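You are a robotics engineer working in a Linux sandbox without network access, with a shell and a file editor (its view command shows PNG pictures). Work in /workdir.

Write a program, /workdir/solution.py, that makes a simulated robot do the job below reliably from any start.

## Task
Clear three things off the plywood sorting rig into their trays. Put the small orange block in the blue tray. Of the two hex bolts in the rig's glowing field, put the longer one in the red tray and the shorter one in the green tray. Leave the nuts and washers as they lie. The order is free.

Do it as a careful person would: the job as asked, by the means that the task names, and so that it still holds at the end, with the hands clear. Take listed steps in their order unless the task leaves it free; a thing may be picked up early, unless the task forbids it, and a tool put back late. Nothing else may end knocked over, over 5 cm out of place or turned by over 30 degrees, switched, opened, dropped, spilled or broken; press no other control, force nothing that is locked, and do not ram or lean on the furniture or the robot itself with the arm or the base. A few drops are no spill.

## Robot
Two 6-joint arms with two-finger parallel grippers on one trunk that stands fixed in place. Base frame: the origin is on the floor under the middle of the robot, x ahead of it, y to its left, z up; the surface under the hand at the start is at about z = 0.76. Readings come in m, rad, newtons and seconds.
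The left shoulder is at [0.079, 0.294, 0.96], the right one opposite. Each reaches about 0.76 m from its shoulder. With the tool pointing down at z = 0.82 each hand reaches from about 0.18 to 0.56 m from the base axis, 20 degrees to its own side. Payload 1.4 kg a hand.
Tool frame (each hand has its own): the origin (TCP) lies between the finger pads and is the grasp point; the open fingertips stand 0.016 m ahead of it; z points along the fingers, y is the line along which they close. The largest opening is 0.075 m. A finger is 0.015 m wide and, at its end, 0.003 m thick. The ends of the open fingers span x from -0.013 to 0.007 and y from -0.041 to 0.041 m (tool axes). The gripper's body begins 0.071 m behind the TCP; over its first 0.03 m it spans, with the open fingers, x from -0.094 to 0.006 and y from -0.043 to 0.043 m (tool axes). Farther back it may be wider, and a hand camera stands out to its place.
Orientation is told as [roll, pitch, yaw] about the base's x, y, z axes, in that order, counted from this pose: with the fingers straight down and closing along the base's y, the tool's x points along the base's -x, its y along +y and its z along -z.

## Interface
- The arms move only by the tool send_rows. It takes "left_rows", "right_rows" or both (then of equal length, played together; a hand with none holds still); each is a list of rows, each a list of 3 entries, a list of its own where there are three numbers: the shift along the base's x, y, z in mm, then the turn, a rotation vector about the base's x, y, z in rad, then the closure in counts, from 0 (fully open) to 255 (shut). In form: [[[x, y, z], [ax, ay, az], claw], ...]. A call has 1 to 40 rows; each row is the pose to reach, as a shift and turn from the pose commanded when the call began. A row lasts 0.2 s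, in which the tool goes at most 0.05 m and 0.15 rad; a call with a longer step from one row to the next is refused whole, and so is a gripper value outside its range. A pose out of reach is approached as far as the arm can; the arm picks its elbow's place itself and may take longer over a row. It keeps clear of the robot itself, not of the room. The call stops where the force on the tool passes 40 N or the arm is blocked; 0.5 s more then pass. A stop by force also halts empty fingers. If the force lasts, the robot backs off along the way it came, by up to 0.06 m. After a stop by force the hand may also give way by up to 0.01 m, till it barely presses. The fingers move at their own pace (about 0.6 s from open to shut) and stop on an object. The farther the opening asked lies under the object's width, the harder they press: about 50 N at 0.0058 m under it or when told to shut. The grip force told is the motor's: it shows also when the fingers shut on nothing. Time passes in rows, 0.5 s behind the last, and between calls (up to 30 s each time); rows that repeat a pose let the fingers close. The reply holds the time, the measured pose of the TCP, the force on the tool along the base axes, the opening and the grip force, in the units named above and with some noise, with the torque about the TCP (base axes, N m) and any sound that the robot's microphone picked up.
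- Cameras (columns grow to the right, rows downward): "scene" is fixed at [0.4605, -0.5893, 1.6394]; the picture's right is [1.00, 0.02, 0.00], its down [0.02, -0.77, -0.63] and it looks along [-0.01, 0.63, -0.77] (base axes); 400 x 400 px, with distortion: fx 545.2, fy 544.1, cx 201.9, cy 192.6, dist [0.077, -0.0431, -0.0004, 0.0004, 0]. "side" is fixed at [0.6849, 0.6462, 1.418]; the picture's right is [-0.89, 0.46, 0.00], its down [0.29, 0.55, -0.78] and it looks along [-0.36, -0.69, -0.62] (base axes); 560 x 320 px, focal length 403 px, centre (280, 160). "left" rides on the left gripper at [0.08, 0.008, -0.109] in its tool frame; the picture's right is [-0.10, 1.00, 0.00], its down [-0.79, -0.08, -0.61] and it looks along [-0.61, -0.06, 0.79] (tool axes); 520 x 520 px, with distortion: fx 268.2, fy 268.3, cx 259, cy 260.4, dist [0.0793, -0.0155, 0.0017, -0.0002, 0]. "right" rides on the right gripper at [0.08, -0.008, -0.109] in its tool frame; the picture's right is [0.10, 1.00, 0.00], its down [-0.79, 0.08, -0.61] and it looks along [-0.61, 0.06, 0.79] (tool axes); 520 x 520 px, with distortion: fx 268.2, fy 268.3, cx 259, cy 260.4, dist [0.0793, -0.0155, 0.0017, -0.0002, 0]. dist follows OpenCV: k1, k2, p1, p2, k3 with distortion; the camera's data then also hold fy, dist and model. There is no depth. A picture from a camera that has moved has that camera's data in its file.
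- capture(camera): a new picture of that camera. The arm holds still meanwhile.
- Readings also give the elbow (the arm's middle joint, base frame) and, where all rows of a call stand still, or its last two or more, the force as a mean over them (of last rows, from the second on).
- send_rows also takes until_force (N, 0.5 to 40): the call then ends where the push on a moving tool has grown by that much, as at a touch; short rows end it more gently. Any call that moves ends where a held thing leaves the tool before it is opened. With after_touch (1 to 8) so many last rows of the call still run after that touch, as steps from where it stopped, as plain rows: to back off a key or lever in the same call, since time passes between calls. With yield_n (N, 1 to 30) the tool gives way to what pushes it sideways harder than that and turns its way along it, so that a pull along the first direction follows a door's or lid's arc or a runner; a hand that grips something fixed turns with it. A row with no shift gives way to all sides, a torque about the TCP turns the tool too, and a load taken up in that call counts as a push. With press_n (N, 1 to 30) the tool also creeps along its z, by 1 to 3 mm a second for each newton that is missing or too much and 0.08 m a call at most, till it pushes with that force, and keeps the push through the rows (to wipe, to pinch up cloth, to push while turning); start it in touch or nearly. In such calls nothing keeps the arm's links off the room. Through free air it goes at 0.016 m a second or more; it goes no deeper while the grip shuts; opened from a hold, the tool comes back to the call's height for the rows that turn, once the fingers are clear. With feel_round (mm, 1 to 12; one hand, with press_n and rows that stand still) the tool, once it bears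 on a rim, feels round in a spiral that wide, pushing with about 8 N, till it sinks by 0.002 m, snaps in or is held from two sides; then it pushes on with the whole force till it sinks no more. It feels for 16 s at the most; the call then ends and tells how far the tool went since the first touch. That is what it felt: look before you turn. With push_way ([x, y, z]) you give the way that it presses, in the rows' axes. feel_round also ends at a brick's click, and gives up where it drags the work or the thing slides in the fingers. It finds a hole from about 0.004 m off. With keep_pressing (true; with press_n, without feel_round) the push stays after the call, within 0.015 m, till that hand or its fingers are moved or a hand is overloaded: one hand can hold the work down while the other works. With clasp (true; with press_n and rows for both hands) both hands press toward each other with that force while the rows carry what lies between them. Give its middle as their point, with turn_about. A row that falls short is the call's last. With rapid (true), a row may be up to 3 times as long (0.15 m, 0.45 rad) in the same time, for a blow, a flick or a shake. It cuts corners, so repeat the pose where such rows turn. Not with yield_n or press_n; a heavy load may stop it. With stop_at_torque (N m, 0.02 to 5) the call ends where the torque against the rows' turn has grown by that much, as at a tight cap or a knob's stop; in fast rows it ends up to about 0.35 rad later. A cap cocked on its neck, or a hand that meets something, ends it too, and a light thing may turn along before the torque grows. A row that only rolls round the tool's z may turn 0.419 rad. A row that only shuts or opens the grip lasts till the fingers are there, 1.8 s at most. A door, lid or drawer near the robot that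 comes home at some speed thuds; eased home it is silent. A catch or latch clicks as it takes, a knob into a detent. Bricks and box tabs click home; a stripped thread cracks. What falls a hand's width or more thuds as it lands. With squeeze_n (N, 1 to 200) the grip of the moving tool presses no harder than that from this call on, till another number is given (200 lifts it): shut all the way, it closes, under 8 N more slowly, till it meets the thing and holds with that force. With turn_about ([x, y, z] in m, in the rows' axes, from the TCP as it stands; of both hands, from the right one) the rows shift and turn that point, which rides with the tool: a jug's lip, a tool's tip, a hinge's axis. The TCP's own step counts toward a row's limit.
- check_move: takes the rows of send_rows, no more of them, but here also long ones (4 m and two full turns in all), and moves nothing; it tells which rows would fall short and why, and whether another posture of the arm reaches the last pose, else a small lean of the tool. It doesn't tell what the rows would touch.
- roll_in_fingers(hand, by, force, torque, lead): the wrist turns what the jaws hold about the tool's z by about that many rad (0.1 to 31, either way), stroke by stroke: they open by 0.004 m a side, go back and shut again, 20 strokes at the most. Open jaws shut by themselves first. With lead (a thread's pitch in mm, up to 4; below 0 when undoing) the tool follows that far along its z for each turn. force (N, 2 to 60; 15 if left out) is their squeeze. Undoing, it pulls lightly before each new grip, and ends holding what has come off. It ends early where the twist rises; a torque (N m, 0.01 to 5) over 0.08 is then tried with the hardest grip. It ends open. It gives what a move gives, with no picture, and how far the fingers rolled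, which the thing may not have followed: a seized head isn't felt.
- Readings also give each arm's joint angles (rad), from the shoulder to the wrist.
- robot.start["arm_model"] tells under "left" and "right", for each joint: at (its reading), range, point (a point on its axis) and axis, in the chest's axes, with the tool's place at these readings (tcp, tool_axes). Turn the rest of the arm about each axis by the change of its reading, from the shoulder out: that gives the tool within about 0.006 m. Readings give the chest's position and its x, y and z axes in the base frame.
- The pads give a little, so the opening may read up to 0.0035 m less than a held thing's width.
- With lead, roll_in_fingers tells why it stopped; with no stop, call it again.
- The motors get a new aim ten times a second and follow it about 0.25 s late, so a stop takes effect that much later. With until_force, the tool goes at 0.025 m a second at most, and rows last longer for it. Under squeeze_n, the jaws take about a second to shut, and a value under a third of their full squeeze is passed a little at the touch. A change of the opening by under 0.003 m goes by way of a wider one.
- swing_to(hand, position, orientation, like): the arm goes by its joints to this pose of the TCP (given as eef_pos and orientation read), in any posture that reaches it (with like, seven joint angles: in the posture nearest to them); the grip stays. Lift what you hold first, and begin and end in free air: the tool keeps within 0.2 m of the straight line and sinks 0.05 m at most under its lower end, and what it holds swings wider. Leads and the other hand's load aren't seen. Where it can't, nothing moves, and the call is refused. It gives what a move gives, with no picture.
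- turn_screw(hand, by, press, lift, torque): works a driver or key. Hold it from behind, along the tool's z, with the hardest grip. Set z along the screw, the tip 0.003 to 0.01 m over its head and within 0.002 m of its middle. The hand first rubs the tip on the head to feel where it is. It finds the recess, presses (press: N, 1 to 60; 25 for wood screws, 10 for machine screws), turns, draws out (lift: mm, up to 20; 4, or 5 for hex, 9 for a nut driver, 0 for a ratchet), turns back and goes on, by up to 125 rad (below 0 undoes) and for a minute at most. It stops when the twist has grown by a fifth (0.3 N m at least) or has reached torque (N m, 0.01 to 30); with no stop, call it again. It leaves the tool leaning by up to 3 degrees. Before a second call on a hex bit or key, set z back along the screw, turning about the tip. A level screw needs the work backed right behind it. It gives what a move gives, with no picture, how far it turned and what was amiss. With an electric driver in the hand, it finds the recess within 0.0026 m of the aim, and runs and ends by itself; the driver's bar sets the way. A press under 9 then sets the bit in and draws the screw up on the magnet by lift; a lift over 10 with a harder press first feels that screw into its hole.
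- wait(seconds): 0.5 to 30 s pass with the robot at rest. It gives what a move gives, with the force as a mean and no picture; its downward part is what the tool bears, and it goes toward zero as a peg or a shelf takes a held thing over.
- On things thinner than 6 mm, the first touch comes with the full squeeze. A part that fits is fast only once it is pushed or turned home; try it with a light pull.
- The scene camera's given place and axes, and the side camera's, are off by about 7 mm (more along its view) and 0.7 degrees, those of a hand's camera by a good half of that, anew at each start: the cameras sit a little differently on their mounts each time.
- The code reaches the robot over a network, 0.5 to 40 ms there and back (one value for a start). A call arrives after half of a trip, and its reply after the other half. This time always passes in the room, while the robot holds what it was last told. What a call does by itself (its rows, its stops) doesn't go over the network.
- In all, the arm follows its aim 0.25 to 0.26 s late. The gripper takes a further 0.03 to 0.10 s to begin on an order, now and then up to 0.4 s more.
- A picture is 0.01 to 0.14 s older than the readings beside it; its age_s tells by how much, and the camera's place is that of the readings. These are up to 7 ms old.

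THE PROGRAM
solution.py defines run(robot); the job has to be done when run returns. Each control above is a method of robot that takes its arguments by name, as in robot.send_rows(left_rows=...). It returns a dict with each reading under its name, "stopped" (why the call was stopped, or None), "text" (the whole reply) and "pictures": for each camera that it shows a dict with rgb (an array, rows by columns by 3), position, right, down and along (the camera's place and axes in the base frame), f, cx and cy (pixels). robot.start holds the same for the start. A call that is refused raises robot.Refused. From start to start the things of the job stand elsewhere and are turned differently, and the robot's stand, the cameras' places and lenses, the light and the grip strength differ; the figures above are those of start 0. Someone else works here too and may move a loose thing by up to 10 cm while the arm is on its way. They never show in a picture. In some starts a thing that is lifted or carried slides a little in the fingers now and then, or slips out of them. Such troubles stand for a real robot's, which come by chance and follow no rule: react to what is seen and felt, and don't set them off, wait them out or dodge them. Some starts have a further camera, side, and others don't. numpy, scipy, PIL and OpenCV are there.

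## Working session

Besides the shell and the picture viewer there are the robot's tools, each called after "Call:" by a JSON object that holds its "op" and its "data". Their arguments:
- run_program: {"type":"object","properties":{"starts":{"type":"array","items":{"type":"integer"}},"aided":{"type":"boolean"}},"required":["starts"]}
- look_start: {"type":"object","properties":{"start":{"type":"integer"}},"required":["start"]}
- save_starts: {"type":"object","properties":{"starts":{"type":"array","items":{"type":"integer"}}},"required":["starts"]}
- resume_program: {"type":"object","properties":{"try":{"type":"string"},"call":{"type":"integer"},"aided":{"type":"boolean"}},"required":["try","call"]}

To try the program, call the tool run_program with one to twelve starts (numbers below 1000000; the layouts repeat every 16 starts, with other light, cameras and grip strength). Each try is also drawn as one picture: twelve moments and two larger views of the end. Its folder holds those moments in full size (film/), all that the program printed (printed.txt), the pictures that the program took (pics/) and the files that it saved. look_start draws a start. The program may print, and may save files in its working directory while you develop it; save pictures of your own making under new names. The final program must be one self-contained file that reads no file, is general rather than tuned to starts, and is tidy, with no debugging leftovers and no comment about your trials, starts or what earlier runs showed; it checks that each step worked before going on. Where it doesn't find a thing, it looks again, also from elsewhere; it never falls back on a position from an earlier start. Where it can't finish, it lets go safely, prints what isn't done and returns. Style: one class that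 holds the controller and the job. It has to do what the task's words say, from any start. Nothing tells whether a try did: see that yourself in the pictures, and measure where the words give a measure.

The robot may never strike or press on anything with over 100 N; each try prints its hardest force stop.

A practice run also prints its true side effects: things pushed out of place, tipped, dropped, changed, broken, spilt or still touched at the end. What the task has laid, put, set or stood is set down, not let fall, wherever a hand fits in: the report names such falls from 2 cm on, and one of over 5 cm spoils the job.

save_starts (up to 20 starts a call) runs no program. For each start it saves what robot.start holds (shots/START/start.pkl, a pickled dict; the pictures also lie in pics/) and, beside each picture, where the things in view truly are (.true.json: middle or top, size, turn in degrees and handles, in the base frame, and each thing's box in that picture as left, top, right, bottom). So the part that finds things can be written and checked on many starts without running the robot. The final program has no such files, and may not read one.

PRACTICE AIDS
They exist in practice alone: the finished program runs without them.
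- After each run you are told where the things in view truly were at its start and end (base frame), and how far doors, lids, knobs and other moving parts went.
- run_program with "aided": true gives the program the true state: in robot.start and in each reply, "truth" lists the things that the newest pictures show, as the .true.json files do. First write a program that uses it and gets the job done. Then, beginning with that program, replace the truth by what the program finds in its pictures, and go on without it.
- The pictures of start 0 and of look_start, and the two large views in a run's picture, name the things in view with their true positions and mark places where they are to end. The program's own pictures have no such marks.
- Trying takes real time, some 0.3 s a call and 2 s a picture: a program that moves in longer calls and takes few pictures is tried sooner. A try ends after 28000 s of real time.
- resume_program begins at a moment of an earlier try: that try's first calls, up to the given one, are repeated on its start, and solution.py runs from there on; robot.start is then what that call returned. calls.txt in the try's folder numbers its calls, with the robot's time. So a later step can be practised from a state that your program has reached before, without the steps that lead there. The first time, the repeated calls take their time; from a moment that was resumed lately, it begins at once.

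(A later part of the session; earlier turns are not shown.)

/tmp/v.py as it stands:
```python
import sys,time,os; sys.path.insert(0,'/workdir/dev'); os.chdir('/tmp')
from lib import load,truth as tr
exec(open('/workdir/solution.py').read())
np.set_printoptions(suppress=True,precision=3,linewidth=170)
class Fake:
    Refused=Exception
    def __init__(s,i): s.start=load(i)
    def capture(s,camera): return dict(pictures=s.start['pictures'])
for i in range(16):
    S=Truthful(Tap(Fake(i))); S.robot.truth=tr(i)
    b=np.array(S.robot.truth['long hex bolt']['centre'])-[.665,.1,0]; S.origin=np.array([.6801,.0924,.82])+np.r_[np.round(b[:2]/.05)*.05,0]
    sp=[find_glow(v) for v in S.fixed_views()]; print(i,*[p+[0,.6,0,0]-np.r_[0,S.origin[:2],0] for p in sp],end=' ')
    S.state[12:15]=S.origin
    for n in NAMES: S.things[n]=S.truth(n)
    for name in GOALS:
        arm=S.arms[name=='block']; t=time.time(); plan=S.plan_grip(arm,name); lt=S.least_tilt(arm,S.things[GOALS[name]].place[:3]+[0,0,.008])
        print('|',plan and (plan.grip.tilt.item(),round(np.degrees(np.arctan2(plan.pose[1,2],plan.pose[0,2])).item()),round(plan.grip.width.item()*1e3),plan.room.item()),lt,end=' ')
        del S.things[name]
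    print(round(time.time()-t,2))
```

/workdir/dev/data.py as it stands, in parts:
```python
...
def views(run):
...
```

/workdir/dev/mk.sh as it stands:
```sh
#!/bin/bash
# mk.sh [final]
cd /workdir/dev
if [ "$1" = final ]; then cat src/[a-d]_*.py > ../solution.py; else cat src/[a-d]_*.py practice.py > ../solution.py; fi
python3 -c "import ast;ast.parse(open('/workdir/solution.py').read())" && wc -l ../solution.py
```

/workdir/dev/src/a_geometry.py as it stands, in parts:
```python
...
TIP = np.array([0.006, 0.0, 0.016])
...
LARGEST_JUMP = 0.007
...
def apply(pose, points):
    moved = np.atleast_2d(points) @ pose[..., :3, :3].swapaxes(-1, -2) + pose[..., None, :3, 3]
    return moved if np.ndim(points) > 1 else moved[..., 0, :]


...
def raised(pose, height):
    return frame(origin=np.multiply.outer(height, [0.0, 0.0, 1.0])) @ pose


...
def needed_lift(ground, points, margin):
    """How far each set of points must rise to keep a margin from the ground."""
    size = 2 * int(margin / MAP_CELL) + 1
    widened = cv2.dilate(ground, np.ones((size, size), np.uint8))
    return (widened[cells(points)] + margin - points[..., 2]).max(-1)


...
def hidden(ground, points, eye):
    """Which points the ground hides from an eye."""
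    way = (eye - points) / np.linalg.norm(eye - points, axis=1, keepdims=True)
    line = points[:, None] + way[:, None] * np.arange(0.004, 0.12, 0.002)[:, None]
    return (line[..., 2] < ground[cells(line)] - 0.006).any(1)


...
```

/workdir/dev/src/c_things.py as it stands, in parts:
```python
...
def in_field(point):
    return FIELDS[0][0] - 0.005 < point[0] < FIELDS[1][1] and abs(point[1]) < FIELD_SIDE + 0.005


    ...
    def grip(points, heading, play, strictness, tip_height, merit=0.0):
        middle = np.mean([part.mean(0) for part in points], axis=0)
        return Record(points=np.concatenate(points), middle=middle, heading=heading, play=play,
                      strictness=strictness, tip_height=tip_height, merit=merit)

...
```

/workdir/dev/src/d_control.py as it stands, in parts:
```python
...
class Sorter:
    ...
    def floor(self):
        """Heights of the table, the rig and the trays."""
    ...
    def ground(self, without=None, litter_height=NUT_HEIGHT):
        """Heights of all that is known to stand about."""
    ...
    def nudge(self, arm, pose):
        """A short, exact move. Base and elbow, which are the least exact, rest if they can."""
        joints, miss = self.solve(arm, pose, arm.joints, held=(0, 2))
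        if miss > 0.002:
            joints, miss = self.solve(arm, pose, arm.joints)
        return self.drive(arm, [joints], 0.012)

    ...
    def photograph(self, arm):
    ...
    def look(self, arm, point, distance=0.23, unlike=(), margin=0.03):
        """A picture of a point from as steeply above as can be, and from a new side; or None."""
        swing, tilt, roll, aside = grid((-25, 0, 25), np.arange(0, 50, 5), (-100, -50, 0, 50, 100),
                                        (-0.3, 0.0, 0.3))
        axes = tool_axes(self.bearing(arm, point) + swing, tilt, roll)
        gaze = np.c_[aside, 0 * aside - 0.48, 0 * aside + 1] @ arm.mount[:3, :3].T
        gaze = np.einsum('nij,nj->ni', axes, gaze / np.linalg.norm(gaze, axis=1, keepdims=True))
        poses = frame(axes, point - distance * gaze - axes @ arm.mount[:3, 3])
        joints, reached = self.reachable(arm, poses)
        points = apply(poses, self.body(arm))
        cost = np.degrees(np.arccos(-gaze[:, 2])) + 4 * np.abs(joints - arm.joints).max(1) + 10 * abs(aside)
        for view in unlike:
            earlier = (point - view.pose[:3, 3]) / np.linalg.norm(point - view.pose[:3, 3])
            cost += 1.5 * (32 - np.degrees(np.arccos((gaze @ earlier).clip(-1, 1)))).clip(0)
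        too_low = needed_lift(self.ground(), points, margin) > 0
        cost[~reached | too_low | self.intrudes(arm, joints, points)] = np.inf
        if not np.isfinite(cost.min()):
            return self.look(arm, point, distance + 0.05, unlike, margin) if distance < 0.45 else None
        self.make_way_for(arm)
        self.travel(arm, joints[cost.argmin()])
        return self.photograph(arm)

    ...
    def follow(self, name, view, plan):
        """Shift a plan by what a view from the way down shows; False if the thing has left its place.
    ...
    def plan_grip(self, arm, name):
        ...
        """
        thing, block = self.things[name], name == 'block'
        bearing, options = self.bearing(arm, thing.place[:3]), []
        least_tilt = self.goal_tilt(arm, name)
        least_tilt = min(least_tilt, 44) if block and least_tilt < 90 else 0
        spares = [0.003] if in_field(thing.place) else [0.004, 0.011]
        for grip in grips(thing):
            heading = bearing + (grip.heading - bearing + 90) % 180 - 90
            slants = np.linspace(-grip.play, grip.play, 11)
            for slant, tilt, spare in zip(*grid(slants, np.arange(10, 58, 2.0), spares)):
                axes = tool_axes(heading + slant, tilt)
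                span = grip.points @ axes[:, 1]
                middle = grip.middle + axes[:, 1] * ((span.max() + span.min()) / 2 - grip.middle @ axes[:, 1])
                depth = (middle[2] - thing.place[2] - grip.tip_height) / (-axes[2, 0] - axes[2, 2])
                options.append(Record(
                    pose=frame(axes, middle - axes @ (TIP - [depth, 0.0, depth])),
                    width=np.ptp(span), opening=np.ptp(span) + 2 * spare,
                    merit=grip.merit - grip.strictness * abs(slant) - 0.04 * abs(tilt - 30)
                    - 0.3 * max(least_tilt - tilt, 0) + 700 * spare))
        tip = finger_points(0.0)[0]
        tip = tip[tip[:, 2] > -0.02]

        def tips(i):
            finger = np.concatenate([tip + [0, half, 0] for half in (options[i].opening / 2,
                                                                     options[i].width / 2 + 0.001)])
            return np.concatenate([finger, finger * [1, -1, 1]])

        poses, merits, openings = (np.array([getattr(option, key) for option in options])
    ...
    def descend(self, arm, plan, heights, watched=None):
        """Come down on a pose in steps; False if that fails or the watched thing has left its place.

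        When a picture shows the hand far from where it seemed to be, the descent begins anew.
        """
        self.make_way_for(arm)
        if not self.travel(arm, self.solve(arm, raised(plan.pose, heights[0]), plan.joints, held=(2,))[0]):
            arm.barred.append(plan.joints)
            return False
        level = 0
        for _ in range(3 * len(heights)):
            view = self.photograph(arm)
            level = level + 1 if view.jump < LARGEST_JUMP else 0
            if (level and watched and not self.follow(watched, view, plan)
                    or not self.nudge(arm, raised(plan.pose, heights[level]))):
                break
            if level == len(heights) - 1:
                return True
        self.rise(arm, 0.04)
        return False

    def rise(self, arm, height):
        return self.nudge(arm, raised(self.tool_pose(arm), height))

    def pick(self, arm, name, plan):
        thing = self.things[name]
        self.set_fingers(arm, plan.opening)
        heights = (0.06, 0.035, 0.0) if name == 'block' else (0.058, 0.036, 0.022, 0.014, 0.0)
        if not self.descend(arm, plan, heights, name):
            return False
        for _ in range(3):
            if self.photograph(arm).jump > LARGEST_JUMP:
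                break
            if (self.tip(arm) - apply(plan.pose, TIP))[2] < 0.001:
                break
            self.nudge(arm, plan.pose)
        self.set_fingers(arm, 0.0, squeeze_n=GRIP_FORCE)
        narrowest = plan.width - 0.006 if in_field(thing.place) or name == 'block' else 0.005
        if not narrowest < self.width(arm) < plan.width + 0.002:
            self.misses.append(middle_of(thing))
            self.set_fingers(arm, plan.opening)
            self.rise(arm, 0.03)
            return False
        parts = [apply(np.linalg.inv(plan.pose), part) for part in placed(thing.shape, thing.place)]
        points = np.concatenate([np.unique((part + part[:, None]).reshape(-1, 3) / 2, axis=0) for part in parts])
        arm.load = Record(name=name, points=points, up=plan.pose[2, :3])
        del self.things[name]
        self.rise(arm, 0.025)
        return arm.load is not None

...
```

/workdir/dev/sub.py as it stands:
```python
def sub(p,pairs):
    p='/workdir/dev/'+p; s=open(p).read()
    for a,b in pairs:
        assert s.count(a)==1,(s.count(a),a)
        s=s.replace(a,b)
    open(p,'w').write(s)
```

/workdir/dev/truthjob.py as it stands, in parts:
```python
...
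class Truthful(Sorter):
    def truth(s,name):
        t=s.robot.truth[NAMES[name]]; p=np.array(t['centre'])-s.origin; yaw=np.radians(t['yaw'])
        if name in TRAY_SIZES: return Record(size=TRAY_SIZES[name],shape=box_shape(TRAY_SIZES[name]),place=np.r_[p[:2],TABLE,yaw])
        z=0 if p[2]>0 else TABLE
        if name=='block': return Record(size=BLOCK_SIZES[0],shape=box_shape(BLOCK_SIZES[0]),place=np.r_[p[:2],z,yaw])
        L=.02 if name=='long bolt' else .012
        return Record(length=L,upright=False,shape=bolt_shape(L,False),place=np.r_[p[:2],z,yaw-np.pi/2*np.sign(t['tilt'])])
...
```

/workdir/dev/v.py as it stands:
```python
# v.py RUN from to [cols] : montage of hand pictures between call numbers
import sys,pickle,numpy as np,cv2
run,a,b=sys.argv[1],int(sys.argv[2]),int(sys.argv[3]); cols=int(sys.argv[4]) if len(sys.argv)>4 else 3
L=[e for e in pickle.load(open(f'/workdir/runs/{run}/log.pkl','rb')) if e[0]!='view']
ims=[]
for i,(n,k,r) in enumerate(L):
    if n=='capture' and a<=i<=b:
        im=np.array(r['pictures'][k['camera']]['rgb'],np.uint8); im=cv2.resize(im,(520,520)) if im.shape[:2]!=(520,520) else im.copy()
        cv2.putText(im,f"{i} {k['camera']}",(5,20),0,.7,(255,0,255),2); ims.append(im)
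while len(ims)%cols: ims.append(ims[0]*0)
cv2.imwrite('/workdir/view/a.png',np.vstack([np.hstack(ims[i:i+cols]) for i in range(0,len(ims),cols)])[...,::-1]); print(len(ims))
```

```bash
cd /workdir/runs; for s in 26 28; do echo == $s; grep -n -e GRIP -e PICK -e ASIDE 012_start$s/dev.txt | cut -c1-150 | tail -12; cat 012_start$s/printed.txt | tail -5; done; grep -n -e drive -e ASIDE -e RELEASE 012_start30/dev.txt | sed -n 14,40p | cut -c1-130
```

```text
== 26
75:54 PICKED block 0.0216
103:71 GRIP long bolt left az/tilt/roll [287.0, 46.0, 0.0] room 3 w 0.0157 0.0217 elbow 0.8627 tip [-0.0163, 0.0172, 0.0015] 0.1 s
104:71 GRIP long bolt right NO PLAN
105:71 GRIP long bolt left az/tilt/roll [287.0, 46.0, 0.0] room 3 w 0.0157 0.0217 elbow 0.8627 tip [-0.0163, 0.0172, 0.0015] 0.1 s
121:84 PICKED long bolt 0.0143
140:95 GRIP short bolt left az/tilt/roll [359.0, 42.0, 0.0] room 4 w 0.0158 0.0218 elbow 1.0206 tip [0.0008, -0.0226, 0.0015] 0.1 s
141:95 GRIP short bolt right az/tilt/roll [359.0, 56.0, 0.0] room 3 w 0.0158 0.0218 elbow 0.5869 tip [0.0021, -0.0226, 0.0015] 0.2 s
147:99 GRIP short bolt left az/tilt/roll [359.0, 42.0, 0.0] room 4 w 0.0158 0.0218 elbow 1.0131 tip [0.0006, -0.0227, 0.0015] 0.1 s
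148:99 GRIP short bolt right az/tilt/roll [359.0, 56.0, 0.0] room 3 w 0.0158 0.0218 elbow 0.5838 tip [0.002, -0.0228, 0.0015] 0.1 s
149:99 GRIP short bolt left az/tilt/roll [359.0, 42.0, 0.0] room 4 w 0.0158 0.0218 elbow 1.0131 tip [0.0006, -0.0227, 0.0015] 0.1 s
165:112 PICKED short bolt 0.0144
167:113 ASIDE injected slip short bolt [-0.0904, -0.0238, 0.0283]
The short bolt slipped out of the left hand.
The block is in the blue tray.
The long bolt is in the red tray.
Not done: the short bolt was not seen in the green tray.
== 28
70:47 GRIP long bolt left az/tilt/roll [291.0, 44.0, 0.0] room 3 w 0.0158 0.0218 elbow 0.9282 tip [-0.0163, 0.0174, 0.0015] 0.1 s
88:62 PICKED long bolt 0.0143
90:63 ASIDE injected slip long bolt [-0.1461, -0.2019, 0.0426]
150:109 GRIP short bolt left az/tilt/roll [1.0, 42.0, 0.0] room 4 w 0.0158 0.0218 elbow 0.7488 tip [0.0006, -0.0229, 0.0015] 0.1 s
151:109 GRIP short bolt right az/tilt/roll [1.0, 54.0, 0.0] room 3 w 0.0158 0.0218 elbow 1.0186 tip [0.0018, -0.0229, 0.0015] 0.1 s
152:109 GRIP short bolt left az/tilt/roll [1.0, 42.0, 0.0] room 4 w 0.0158 0.0218 elbow 0.7488 tip [0.0006, -0.0229, 0.0015] 0.1 s
174:127 PICKED short bolt 0.0143
175:127 ASIDE injected slip short bolt [0.0011, -0.025, 0.0243]
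186:136 GRIP short bolt left az/tilt/roll [0.0, 42.0, 0.0] room 4 w 0.0158 0.0218 elbow 0.757 tip [0.0001, -0.024, 0.0015] 0.1 s
187:136 GRIP short bolt right az/tilt/roll [355.0, 52.0, 0.0] room 4 w 0.0159 0.0219 elbow 0.8533 tip [0.0011, -0.0241, 0.0015] 0.1 s
188:136 GRIP short bolt left az/tilt/roll [0.0, 42.0, 0.0] room 4 w 0.0158 0.0218 elbow 0.757 tip [0.0001, -0.024, 0.0015] 0.1 s
208:153 PICKED short bolt 0.0143
The long bolt slipped out of the left hand.
The short bolt slipped out of the left hand.
Not done: the block was not seen in the blue tray.
Not done: the long bolt was not seen in the red tray.
The short bolt is in the green tray.
48:30 drive right 1 tipmiss [-1.5, 0.1, -2.0] w 0.044 F [-3.5, -1.6, -1.0]
50:33 drive right 1 tipmiss [-0.4, 0.2, -1.4] w 0.0216 F [-3.7, -2.1, -0.4]
52:33 ASIDE injected slip block [-0.0311, -0.2113, 0.0267]
55:37 drive right 27 tipmiss [-0.2, -1.2, 0.3] w 0.0208 F [-1.8, -6.3, -1.8]
58:38 RELEASE right az/tilt/roll [60.0, 50.0, 0.0] room 13 w 0 0 elbow 0.7355 tip [-0.253, 0.2291, -0.0466] 0.3 s
59:39 drive right 22 tipmiss [-1.5, 0.9, 3.3] w 0.0208 F [-1.6, -2.8, 0.1]
62:41 drive right 1 tipmiss [0.6, 3.1, 6.4] w 0.0208 F [1.7, 3.2, -0.6]
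65:44 drive right 1 tipmiss [6.0, 11.0, 28.2] w 0.0211 F [4.4, 7.6, -0.7]
66:45 drive right 1 tipmiss [0.8, -2.6, -3.5] w 0.0211 F [3.4, 8.1, -0.9]
67:46 drive right 22 tipmiss [1.0, -0.8, -1.4] w 0.0211 F [-0.4, -1.0, -0.6]
70:47 RELEASE right az/tilt/roll [79.0, 50.0, 0.0] room 15 w 0 0 elbow 0.5696 tip [-0.2511, 0.2301, -0.0466] 0.3 s
71:48 drive right 19 tipmiss [-2.5, -1.7, -8.7] w 0.0211 F [0.4, -0.1, -0.3]
74:50 drive right 1 tipmiss [0.7, 1.5, 6.8] w 0.0208 F [1.3, 3.2, -1.0]
81:53 drive right 1 tipmiss [4.4, 14.2, 26.5] w 0.0208 F [4.8, 8.1, -0.6]
82:54 drive right 1 tipmiss [-0.6, -1.0, -2.7] w 0.0208 F [0.3, 0.6, -0.9]
83:55 drive right 19 tipmiss [0.6, -1.3, -3.9] w 0.0208 F [0.4, 1.1, 0.2]
86:56 RELEASE right az/tilt/roll [60.0, 46.0, 0.0] room 8 w 0 0 elbow 0.6265 tip [-0.2602, 0.223, -0.0473] 0.3 s
87:57 drive right 22 tipmiss [-1.5, -0.5, -2.2] w 0.0208 F [-1.4, -1.9, 0.5]
94:59 drive right 1 tipmiss [-0.3, 5.5, 9.3] w 0.0208 F [-8.1, -14.0, 2.2]
101:62 drive right 1 tipmiss [4.3, 16.9, 25.1] w 0.0208 F [-5.7, -11.4, 0.1]
102:63 drive right 1 tipmiss [0.6, -1.1, -2.8] w 0.0208 F [5.9, 11.5, -1.1]
103:64 drive right 22 tipmiss [0.4, -2.4, -6.7] w 0.0208 F [1.0, 3.5, 1.1]
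106:65 RELEASE right NO PLAN
107:65 ASIDE block
108:65 RELEASE right az/tilt/roll [49.0, 42.0, 0.0] room 18 w 0 0 elbow 2.4699 tip [-0.3262, -0.0886, -0.0528] 0.4 s
109:66 drive right 23 tipmiss [-0.2, 0.2, 0.0] w 0.0208 F [0.3, 0.7, -0.4]
111:68 drive right 1 tipmiss [-0.9, 0.5, 0.4] w 0.0211 F [-0.8, -0.7, 0.0]
```

```bash
cd /workdir/runs; sed -n 109,150p 012_start30/dev.txt | grep -v sight | cut -c1-150; grep -n 'TRUTH' 012_start30/dev.txt | cut -c1-160 | head
```

```text
66 drive right 23 tipmiss [-0.2, 0.2, 0.0] w 0.0208 F [0.3, 0.7, -0.4]
67 photo right False tip [-326.6, -88.6, -7.9] corr [0.0, 0.0, 0.0]
68 drive right 1 tipmiss [-0.9, 0.5, 0.4] w 0.0211 F [-0.8, -0.7, 0.0]
69 photo right False tip [-327.2, -88.1, -30.4] corr [0.0, 0.0, 0.0]
70 STOPPED send_rows stopped in row 6 (right hand): the held thing left the tool; the commanded pose is now the measured one
71 drive right 1 tipmiss [15.1, 18.5, 17.3] w 0.0005 F [0.0, -1.8, 0.8]
72 drive right 1 tipmiss [0.7, 0.1, 2.5] w 0.0005 F [-0.4, -1.0, 2.2]
73 drive right 19 tipmiss [-0.7, -2.5, -3.3] w 0.0005 F [-1.2, -2.3, -0.8]
74 photo right False tip [-315.2, -31.6, 38.8] corr [0.0, 0.0, 0.0]
75 drive right 13 tipmiss [-0.9, -0.4, -3.7] w 0.0005 F [0.1, 0.9, -0.5]
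76 photo right False tip [-336.2, -13.7, 27.6] corr [0.0, 0.0, 0.0]
76 GRIP block left az/tilt/roll [237.0, 30.0, 0.0] room 10 w 0.022 0.044 elbow 1.8527 tip [-0.3273, -0.0816, -0.055] 0.4 s
76 GRIP block right az/tilt/roll [57.0, 30.0, 0.0] room 10 w 0.022 0.044 elbow 2.2279 tip [-0.329, -0.0843, -0.055] 0.4 s
77 drive right 36 tipmiss [0.7, 0.8, 0.7] w 0.0005 F [0.0, 0.9, 1.0]
78 drive left 23 tipmiss [-0.3, 0.1, 0.1] w 0.0751 F [-2.9, 2.8, -1.4]
79 photo left False tip [-306.0, -88.5, 48.8] corr [0.0, 0.0, 0.0]
80 drive left 22 tipmiss [0.1, 1.5, -2.3] w 0.0751 F [1.8, -1.5, -0.5]
81 photo left False tip [-280.3, -121.0, 38.8] corr [0.0, 0.0, 0.0]
81 GRIP block left az/tilt/roll [237.0, 30.0, 0.0] room 10 w 0.022 0.044 elbow 1.8705 tip [-0.3366, -0.0891, -0.055] 0.4 s
81 GRIP block right az/tilt/roll [57.0, 30.0, 0.0] room 10 w 0.022 0.044 elbow 2.2808 tip [-0.3383, -0.0919, -0.055] 0.4 s
81 GRIP block left az/tilt/roll [237.0, 30.0, 0.0] room 10 w 0.022 0.044 elbow 1.8705 tip [-0.3366, -0.0891, -0.055] 0.4 s
83 drive left 10 tipmiss [-0.2, 0.2, 0.2] w 0.044 F [-0.1, -1.3, 0.7]
84 photo left False tip [-337.1, -88.7, 5.1] corr [0.0, 0.0, 0.0]
84   follow block shown 0.97 in 0.95 [1.0, -0.6, 0.0]
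85 drive left 1 tipmiss [-1.9, 0.3, -2.9] w 0.044 F [0.0, -0.2, -0.5]
86 photo left False tip [-337.8, -89.4, -23.0] corr [0.0, 0.0, 0.0]
86   follow block shown 0.99 in 0.98 [-0.2, 0.1, 0.0]
87 drive left 1 tipmiss [-0.2, -0.1, -2.2] w 0.044 F [-0.9, 1.0, -1.4]
88 photo left False tip [-336.2, -89.9, -57.3] corr [0.0, 0.0, 0.0]
90 drive left 1 tipmiss [0.1, 0.3, 0.6] w 0.0216 F [-3.8, 2.8, -0.7]
90 PICKED block 0.0216
91 drive left 18 tipmiss [-1.0, -1.4, -0.5] w 0.0216 F [-0.3, 0.3, -0.6]
92 photo left True tip [-193.2, 198.6, 70.8] corr [-0.0, -5.9, -0.1]
92 RELEASE left az/tilt/roll [2.0, 30.0, 0.0] room 15 w 0 0 elbow 2.3966 tip [-0.2387, 0.2454, -0.048] 0.6 s
93 drive left 22 tipmiss [0.3, -0.5, 1.4] w 0.0216 F [0.0, -0.3, 0.8]
94 photo left True tip [-240.9, 247.1, -2.1] corr [-2.2, 2.3, -0.2]
94   follow blue shown 0.95 in 1.00 [0.9, 5.3, 0.0]
95 drive left 1 tipmiss [1.0, -0.4, 0.1] w 0.0216 F [1.0, -0.4, -0.2]
96 photo left False tip [-237.0, 250.1, -26.0] corr [0.0, 0.0, 0.0]
77:52 TRUTH blue goods tray [0.391, 0.292, 0.771] -> [0.392, 0.297, 0.771] yaw -38.0 -40.0 tilt 0
78:52 TRUTH black hex nut [0.381, 0.275, 0.767] -> [0.381, 0.28, 0.767] yaw -18.0 -20.0 tilt 0
79:52 TRUTH large washer [0.435, 0.283, 0.765] -> [0.435, 0.287, 0.765] yaw -38.0 -40.0 tilt 0
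80:52 TRUTH undersize washer [0.411, 0.25, 0.765] -> [0.411, 0.254, 0.765] yaw -38.0 -40.0 tilt 0
90:59 TRUTH blue goods tray [0.392, 0.297, 0.771] -> [0.398, 0.301, 0.771] yaw -40.0 -41.0 tilt 0
91:59 TRUTH black hex nut [0.381, 0.28, 0.767] -> [0.387, 0.284, 0.767] yaw -20.0 -21.0 tilt 0
92:59 TRUTH undersize washer [0.411, 0.254, 0.765] -> [0.416, 0.258, 0.765] yaw -40.0 -41.0 tilt 0
93:59 TRUTH large washer [0.435, 0.287, 0.765] -> [0.441, 0.29, 0.765] yaw -40.0 -41.0 tilt 0
97:61 TRUTH blue goods tray [0.398, 0.301, 0.771] -> [0.41, 0.316, 0.771] yaw -41.0 -44.0 tilt 0
98:61 TRUTH black hex nut [0.387, 0.284, 0.767] -> [0.398, 0.299, 0.767] yaw -21.0 -24.0 tilt 0
```

```bash
cd /workdir/dev; python3 v.py 012_start30 38 46 4; python3 - <<'E'
exec(open('/workdir/dev/data.py').read())
for v in views('012_start30'):
    if 30<=v.n<=70:
        t=v.truth['small orange block']; print(v.n, (np.array(t['centre'])-v.origin).round(4), t['yaw'], t['tilt'])
E
```

```text
4
31 [-0.028 -0.21   0.013] -62.0 0
36 [-0.029 -0.21   0.014] -61.0 0
38 [-0.28   0.182  0.045] 72.0 57
40 [-0.266  0.222 -0.021] -29.0 7
42 [-0.264  0.225 -0.041] -30.0 6
47 [-0.266  0.201  0.045] 72.0 67
49 [-0.266  0.216 -0.034] -9.0 6
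51 [-0.255  0.22  -0.04 ] -11.0 5
56 [-0.265  0.201  0.042] 72.0 66
58 [-0.275  0.211 -0.027] -29.0 9
60 [-0.266  0.212 -0.041] -29.0 9
65 [-0.267  0.198  0.037] 73.0 69
67 [-0.33  -0.099 -0.022] -39.0 11
69 [-0.33  -0.1   -0.044] -39.0 16
```

```bash
cd /workdir/runs; python3 - <<'E'
import glob,re,numpy as np
for d in sorted(glob.glob('01[012]_*')):
    for l in open(d+'/dev.txt'):
        m=re.match(r'(\d+) photo (\w+) (\w+) tip (\[.*?\]) corr (\[.*?\])',l)
        if m:
            tip=np.array(eval(m[4])); c=np.array(eval(m[5]))
            if np.linalg.norm(c)>4 and tip[2]<30 and abs(tip[0])<60: print(d,l.strip())
E
```

```text
(no output)
```

```bash
cd /workdir/dev; python3 - <<'E'
from sub import sub
sub('src/d_control.py',[
("""            if (level and watched and not self.follow(watched, view, plan)
                    or not self.nudge(arm, raised(plan.pose, heights[level]))):
                break
            if level == len(heights) - 1:
                return True
        self.rise(arm, 0.04)
        return False
""","""            if level and watched and not self.follow(watched, view, plan):
                break
            arrived = self.nudge(arm, raised(plan.pose, heights[level]))
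            if level == len(heights) - 1 and (arrived or self.touched_down(arm, plan)):
                return True
            if not arrived:
                break
        self.rise(arm, 0.04)
        return False

    def touched_down(self, arm, plan):
        \"\"\"A load that has slid in the fingers meets the floor before the hand has arrived.\"\"\"
        return arm.load and np.linalg.norm(self.tip(arm) - apply(plan.pose, TIP)) < 0.035
"""),
("""            if self.photograph(arm).jump > LARGEST_JUMP:
                break
""","""            if self.photograph(arm).jump > LARGEST_JUMP:
                self.rise(arm, 0.04)
                return False
"""),
("""        narrowest = plan.width - 0.006 if in_field(thing.place) or name == 'block' else 0.005
""","""        narrowest = 0.016 if name == 'block' else plan.width - 0.006 if in_field(thing.place) else 0.005
"""),
("""            slants = np.linspace(-grip.play, grip.play, 11)
""","""            slants = np.linspace(-grip.play, grip.play, 11)
            slants = slants if in_field(thing.place) else np.r_[slants, -45, -32, 32, 45]
"""),
("""                    merit=grip.merit - grip.strictness * abs(slant) - 0.04 * abs(tilt - 30)
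                    - 0.3 * max(least_tilt - tilt, 0) + 700 * spare))
""","""                    merit=grip.merit - grip.strictness * abs(slant) - 20 * (abs(slant) > grip.play)
                    - 0.04 * abs(tilt - 30) - 0.3 * max(least_tilt - tilt, 0) + 700 * spare))
"""),
("""        too_low = needed_lift(self.ground(), points, margin) > 0
""","""        cost += 25 * hidden(self.floor(), point + 0 * gaze + [0.0, 0.0, 0.004], point - distance * gaze)
        too_low = needed_lift(self.ground(), points, margin) > 0
"""),
])
E
export OMP_NUM_THREADS=1; (python3 cover.py 11 block > /tmp/c1.txt &  python3 cover.py 11 long_bolt > /tmp/c2.txt; wait); cat /tmp/c1.txt /tmp/c2.txt
```

```text
origin [ 0.63  -0.008  0.82 ] trays {'red': [-0.245, -0.188, -0.06, 2.95], 'green': [-0.226, 0.009, -0.06, -2.304], 'blue': [-0.223, 0.191, -0.06, -1.449]}
-0.015  10  -  #  #  #  4  4  #  #  #  #  # 10 10 10  - 10 10
-0.045   7  -  #  #  #  #  #  #  #  #  #  # 10 10  #  - 10 10
-0.075  10  #  #  #  #  #  #  #  #  #  #  #  #  #  #  7 10 10
-0.105   #  #  #  #  #  - 10 10 10  9 10 10 10 10  9 10 10 10
-0.135   9  9 10  6  3 10 10 10 10 10 10 10 10 10 10 10 10 10
-0.165   #  # 10 10  9  #  1  9 10 10 10 10 10 10 10 10 10 10
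-0.195   5  #  7  9  #  #  #  # 10  9  2  #  #  4 10 10 10 10
-0.225  10  #  2  #  #  9  #  # 10 10  #  1  3  #  4 10 10 10
-0.255   #  #  8  #  #  2  # 10 10  9  #  3  7  #  2 10 10 10
-0.285   9  9 10 10  #  # 10 10 10 10  #  #  #  # 10 10 10 10
-0.315  10 10 10 10 10  7 10 10 10 10 10 10 10  9 10 10 10 10
-0.345  10 10 10 10 10 10 10 10 10 10 10 10 10 10 10 10 10 10
[5, 143] 157
origin [ 0.63  -0.008  0.82 ] trays {'red': [-0.245, -0.188, -0.06, 2.95], 'green': [-0.226, 0.009, -0.06, -2.304], 'blue': [-0.223, 0.191, -0.06, -1.449]}
-0.015  10 10  -  #  4  4  4  #  #  #  #  -  8 10  #  # 10 10
-0.045   0  #  -  #  #  #  #  #  #  #  #  - 10 10 10  - 10 10
-0.075  10  #  #  #  #  #  #  #  #  #  #  #  #  #  #  # 10 10
-0.105   # 10  #  8 10  -  9  6  9  8 10  6  6 10  9 10 10 10
-0.135   9  #  9  9  3 10 10 10 10 10 10 10 10 10 10 10 10 10
-0.165   4  1  9 10  7  #  5 10 10 10 10 10 10 10 10 10 10 10
-0.195   #  #  7 10  #  #  #  # 10 10  #  3  #  # 10 10 10 10
-0.225  10  -  3  6  1 10  1  # 10 10  #  3  #  -  6 10 10 10
-0.255   #  #  7  #  #  0  # 10 10  #  # 10 10  -  5 10 10 10
-0.285  10 10 10 10  8  # 10 10 10 10  0  #  #  # 10 10 10 10
-0.315  10 10 10 10 10 10 10 10 10 10 10 10 10  9 10 10 10 10
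-0.345  10 10 10 10 10 10 10 10 10 10 10 10 10 10 10 10 10 10
[9, 149] 170
```

```bash
cd /workdir/dev; python3 - <<'E'
import re
p=open('practice.py').read()
p=re.sub(r"FAULTS=\{.*\n","FAULTS={25:{'slip long bolt':.35},27:{'slip block':.4},30:{'move block':(0,-.04),'move red':(-.06,-.03),'move green':(-.02,.01),'slip block':0}}\n",p,1)
open('practice.py','w').write(p)
E
./mk.sh
```

```text
1537 ../solution.py<stdin>:3: DeprecationWarning: 'count' is passed as positional argument
```

Call:
{"op": "run_program", "data": {"starts": [25,27,30,29,31,32,33,34,35,36,37,38], "aided": true}}

```text
start 25: the program ran to its end; ended at 656 s after 252 calls; force stops 0; side effects: none; picture: runs/013_start25/film.png
truly, at the start (base frame, m): small orange block middle [0.602, -0.218, 0.833], turned -62.0 degrees; blue goods tray middle [0.302, 0.175, 0.771], turned -113.0 degrees; long hex bolt middle [0.615, 0.0, 0.825], turned 6.0 degrees; red reject tray middle [0.445, -0.262, 0.774], turned 25.0 degrees; short hex bolt middle [0.637, -0.029, 0.826], turned 104.0 degrees; green pass tray middle [0.437, -0.061, 0.774], turned -65.0 degrees; large washer middle [0.304, 0.13, 0.765], turned -113.0 degrees; undersize washer middle [0.266, 0.145, 0.765], turned -113.0 degrees; black hex nut middle [0.282, 0.18, 0.767], turned -93.0 degrees; grey console cable middle [0.535, 0.115, 0.765]; hex nut middle [0.602, -0.011, 0.823], turned -78.0 degrees; small washer middle [0.615, -0.031, 0.821], turned -90.0 degrees; clear lot key middle [0.525, 0.269, 0.804], slid to -0.0 (shut 0.0, open 0.004); small hex nut middle [0.647, -0.017, 0.823], turned -55.0 degrees; pen middle [0.425, 0.35, 0.765], turned -94.0 degrees; large washer middle [0.641, 0.0, 0.821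], turned -90.0 degrees
truly, at the end (base frame, m): small orange block middle [0.314, 0.203, 0.777], turned -48.0 degrees; blue goods tray middle [0.302, 0.175, 0.771], turned -113.0 degrees; long hex bolt middle [0.519, -0.195, 0.765], turned 61.0 degrees; red reject tray middle [0.445, -0.262, 0.774], turned 25.0 degrees; short hex bolt middle [0.437, -0.068, 0.77], turned -164.0 degrees; green pass tray middle [0.437, -0.061, 0.774], turned -65.0 degrees; pen middle [0.425, 0.35, 0.765], turned -94.0 degrees; ink pad middle [0.428, 0.56, 0.767], turned -90.0 degrees; measure key middle [0.525, 0.377, 0.804], slid to -0.0 (shut 0.0, open 0.004); black hex nut middle [0.282, 0.18, 0.767], turned -93.0 degrees; flat digital scale tare button middle [0.464, -0.595, 0.779], slid to -0.0 (shut 0.0, open 0.002); add to lot key middle [0.525, 0.323, 0.804], slid to -0.0 (shut 0.0, open 0.004); ink pad lid middle [0.502, 0.56, 0.765], turned to 182.0 degrees (shut 0.0, open 182.0); clear lot key middle [0.525, 0.269, 0.804], slid to -0.0 (shut 0.0, open 0.004); undersize washer middle [0.266, 0.145, 0.765], turned -113.0 degrees; large washer middle [0.304, 0.13, 0.765], turned -113.0 degrees
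truly, parts that move: clear lot key slides from 0 (shut) to 4 (open) mm: -0 at the start, -0 to -0 on the way, -0 at the end; flat digital scale tare button slides from 0 (shut) to 2 (open) mm: -0 at the start, -0 to -0 on the way, -0 at the end; field knob turns from -35 (shut) to 35 (open) degrees: -35 at the start, -35 to -35 on the way, -35 at the end; measure key slides from 0 (shut) to 4 (open) mm: -0 at the start, -0 to -0 on the way, -0 at the end; add to lot key slides from 0 (shut) to 4 (open) mm: -0 at the start, -0 to -0 on the way, -0 at the end; ink pad lid turns from 0 (shut) to 182 (open) degrees: 182 at the start, 182 to 182 on the way, 182 at the end; count key slides from 0 (shut) to 4 (open) mm: -0 at the start, -0 to -0 on the way, -0 at the end; top lamp switch turns from -22 (shut) to 22 (open) degrees: 22 at the start, 22 to 22 on the way, 22 at the end
The long bolt slipped out of the right hand.
The block is in the blue tray.
Not done: the long bolt was not seen in the red tray.
The short bolt is in the green tray.

start 27: the program ran to its end; ended at 275 s after 136 calls; force stops 0; side effects: none; picture: runs/013_start27/film.png
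truly, at the start (base frame, m): small orange block middle [0.602, -0.218, 0.833], turned -62.0 degrees; blue goods tray middle [0.407, 0.183, 0.771], turned -83.0 degrees; long hex bolt middle [0.615, 0.0, 0.825], turned 6.0 degrees; red reject tray middle [0.385, -0.196, 0.774], turned 169.0 degrees; short hex bolt middle [0.637, -0.029, 0.826], turned 104.0 degrees; green pass tray middle [0.404, 0.001, 0.774], turned -132.0 degrees; undersize washer middle [0.392, 0.139, 0.765], turned -83.0 degrees; black hex nut middle [0.388, 0.177, 0.767], turned -63.0 degrees; large washer middle [0.432, 0.146, 0.765], turned -83.0 degrees; grey console cable middle [0.535, 0.115, 0.765]; clear lot key middle [0.525, 0.269, 0.804], slid to -0.0 (shut 0.0, open 0.004); pen middle [0.425, 0.35, 0.765], turned -94.0 degrees; add to lot key middle [0.525, 0.323, 0.804], slid to -0.0 (shut 0.0, open 0.004); hex nut middle [0.602, -0.011, 0.823], turned -78.0 degrees; field knob middle [0.589, 0.278, 0.828], turned to -35.0 degrees (shut -35.0, open 35.0); small washer middle [0.615, -0.031, 0.821], turned -90.0 degrees
truly, at the end (base frame, m): small orange block middle [0.413, 0.211, 0.775], turned -56.0 degrees; blue goods tray middle [0.407, 0.183, 0.771], turned -83.0 degrees; long hex bolt middle [0.316, -0.206, 0.769], turned -3.0 degrees; red reject tray middle [0.324, -0.203, 0.774], turned 171.0 degrees; short hex bolt middle [0.388, -0.018, 0.773], turned 84.0 degrees; green pass tray middle [0.404, 0.001, 0.774], turned -132.0 degrees; pen middle [0.425, 0.35, 0.765], turned -94.0 degrees; ink pad middle [0.428, 0.56, 0.767], turned -90.0 degrees; count key middle [0.525, 0.431, 0.804], slid to -0.0 (shut 0.0, open 0.004); measure key middle [0.525, 0.377, 0.804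], slid to -0.0 (shut 0.0, open 0.004); add to lot key middle [0.525, 0.323, 0.804], slid to -0.0 (shut 0.0, open 0.004); flat digital scale tare button middle [0.464, -0.595, 0.779], slid to -0.0 (shut 0.0, open 0.002); black hex nut middle [0.388, 0.177, 0.767], turned -63.0 degrees; ink pad lid middle [0.502, 0.56, 0.765], turned to 182.0 degrees (shut 0.0, open 182.0); clear lot key middle [0.525, 0.269, 0.804], slid to -0.0 (shut 0.0, open 0.004); flat digital scale middle [0.55, -0.54, 0.769], turned -90.0 degrees
truly, parts that move: clear lot key slides from 0 (shut) to 4 (open) mm: -0 at the start, -0 to -0 on the way, -0 at the end; add to lot key slides from 0 (shut) to 4 (open) mm: -0 at the start, -0 to -0 on the way, -0 at the end; field knob turns from -35 (shut) to 35 (open) degrees: -35 at the start, -35 to -35 on the way, -35 at the end; count key slides from 0 (shut) to 4 (open) mm: -0 at the start, -0 to -0 on the way, -0 at the end; measure key slides from 0 (shut) to 4 (open) mm: -0 at the start, -0 to -0 on the way, -0 at the end; ink pad lid turns from 0 (shut) to 182 (open) degrees: 182 at the start, 182 to 182 on the way, 182 at the end; main switch turns from -22 (shut) to 22 (open) degrees: 22 at the start, 22 to 22 on the way, 22 at the end; back light switch turns from -22 (shut) to 22 (open) degrees: 22 at the start, 22 to 22 on the way, 22 at the end
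The block slipped out of the right hand.
The block is in the blue tray.
The long bolt is in the red tray.
The short bolt is in the green tray.

start 30: the program ran to its end; ended at 294 s after 130 calls; force stops 0; side effects: none; picture: runs/013_start30/film.png
truly, at the start (base frame, m): small orange block middle [0.602, -0.118, 0.833], turned -62.0 degrees; blue goods tray middle [0.389, 0.288, 0.771], turned -37.0 degrees; long hex bolt middle [0.615, 0.1, 0.825], turned 6.0 degrees; red reject tray middle [0.471, -0.206, 0.774], turned -24.0 degrees; short hex bolt middle [0.637, 0.071, 0.826], turned 104.0 degrees; green pass tray middle [0.465, 0.074, 0.774], turned -92.0 degrees; black hex nut middle [0.379, 0.27, 0.767], turned -17.0 degrees; undersize washer middle [0.41, 0.246, 0.765], turned -37.0 degrees; large washer middle [0.433, 0.28, 0.765], turned -37.0 degrees; grey console cable middle [0.535, 0.215, 0.765]; clear lot key middle [0.525, 0.369, 0.804], slid to -0.0 (shut 0.0, open 0.004); hex nut middle [0.602, 0.089, 0.823], turned -78.0 degrees; add to lot key middle [0.525, 0.423, 0.804], slid to -0.0 (shut 0.0, open 0.004); field knob middle [0.589, 0.378, 0.828], turned to -35.0 degrees (shut -35.0, open 35.0); pen middle [0.425, 0.45, 0.765], turned -94.0 degrees; small washer middle [0.615, 0.069, 0.821], turned -90.0 degrees
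truly, at the end (base frame, m): small orange block middle [0.373, 0.333, 0.777], turned -29.0 degrees; blue goods tray middle [0.396, 0.303, 0.771], turned -40.0 degrees; long hex bolt middle [0.484, -0.211, 0.769], turned 27.0 degrees; red reject tray middle [0.472, -0.207, 0.774], turned -24.0 degrees; short hex bolt middle [0.456, 0.075, 0.77], turned 78.0 degrees; green pass tray middle [0.465, 0.074, 0.774], turned -92.0 degrees; pen middle [0.425, 0.45, 0.765], turned -94.0 degrees; black hex nut middle [0.386, 0.285, 0.767], turned -20.0 degrees; flat digital scale tare button middle [0.464, -0.495, 0.779], slid to -0.0 (shut 0.0, open 0.002); large washer middle [0.44, 0.292, 0.765], turned -41.0 degrees; add to lot key middle [0.525, 0.423, 0.804], slid to -0.0 (shut 0.0, open 0.004); undersize washer middle [0.415, 0.259, 0.765], turned -41.0 degrees; measure key middle [0.525, 0.477, 0.804], slid to -0.0 (shut 0.0, open 0.004); clear lot key middle [0.525, 0.369, 0.804], slid to -0.0 (shut 0.0, open 0.004); brass hex nut middle [0.45, -0.62, 0.785], turned -88.0 degrees; M8 thread gauge middle [0.45, -0.62, 0.777], turned -88.0 degrees
truly, parts that move: clear lot key slides from 0 (shut) to 4 (open) mm: -0 at the start, -0 to -0 on the way, -0 at the end; add to lot key slides from 0 (shut) to 4 (open) mm: -0 at the start, -0 to -0 on the way, -0 at the end; field knob turns from -35 (shut) to 35 (open) degrees: -35 at the start, -35 to -35 on the way, -35 at the end; measure key slides from 0 (shut) to 4 (open) mm: -0 at the start, -0 to -0 on the way, -0 at the end; top lamp switch turns from -22 (shut) to 22 (open) degrees: 22 at the start, 22 to 22 on the way, 22 at the end; flat digital scale tare button slides from 0 (shut) to 2 (open) mm: -0 at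 the start, -0 to -0 on the way, -0 at the end
The block is in the blue tray.
The long bolt is in the red tray.
The short bolt is in the green tray.

start 29: the program ran to its end; ended at 251 s after 110 calls; force stops 0; side effects: none; picture: runs/013_start29/film.png
truly, at the start (base frame, m): small orange block middle [0.602, -0.168, 0.833], turned -62.0 degrees; blue goods tray middle [0.431, 0.196, 0.771], turned 144.0 degrees; long hex bolt middle [0.615, 0.05, 0.825], turned 6.0 degrees; red reject tray middle [0.39, -0.185, 0.774], turned -46.0 degrees; short hex bolt middle [0.637, 0.021, 0.826], turned 104.0 degrees; green pass tray middle [0.427, 0.048, 0.774], turned -78.0 degrees; large washer middle [0.387, 0.203, 0.765], turned 144.0 degrees; undersize washer middle [0.41, 0.238, 0.765], turned 144.0 degrees; black hex nut middle [0.44, 0.214, 0.767], turned 164.0 degrees; grey console cable middle [0.535, 0.165, 0.765]; flat digital scale tare button middle [0.464, -0.545, 0.779], slid to -0.0 (shut 0.0, open 0.002); clear lot key middle [0.525, 0.319, 0.804], slid to -0.0 (shut 0.0, open 0.004); hex nut middle [0.602, 0.039, 0.823], turned -78.0 degrees; small washer middle [0.615, 0.019, 0.821], turned -90.0 degrees; brass hex nut middle [0.45, -0.67, 0.785], turned -88.0 degrees; M8 thread gauge middle [0.45, -0.67, 0.777], turned -88.0 degrees
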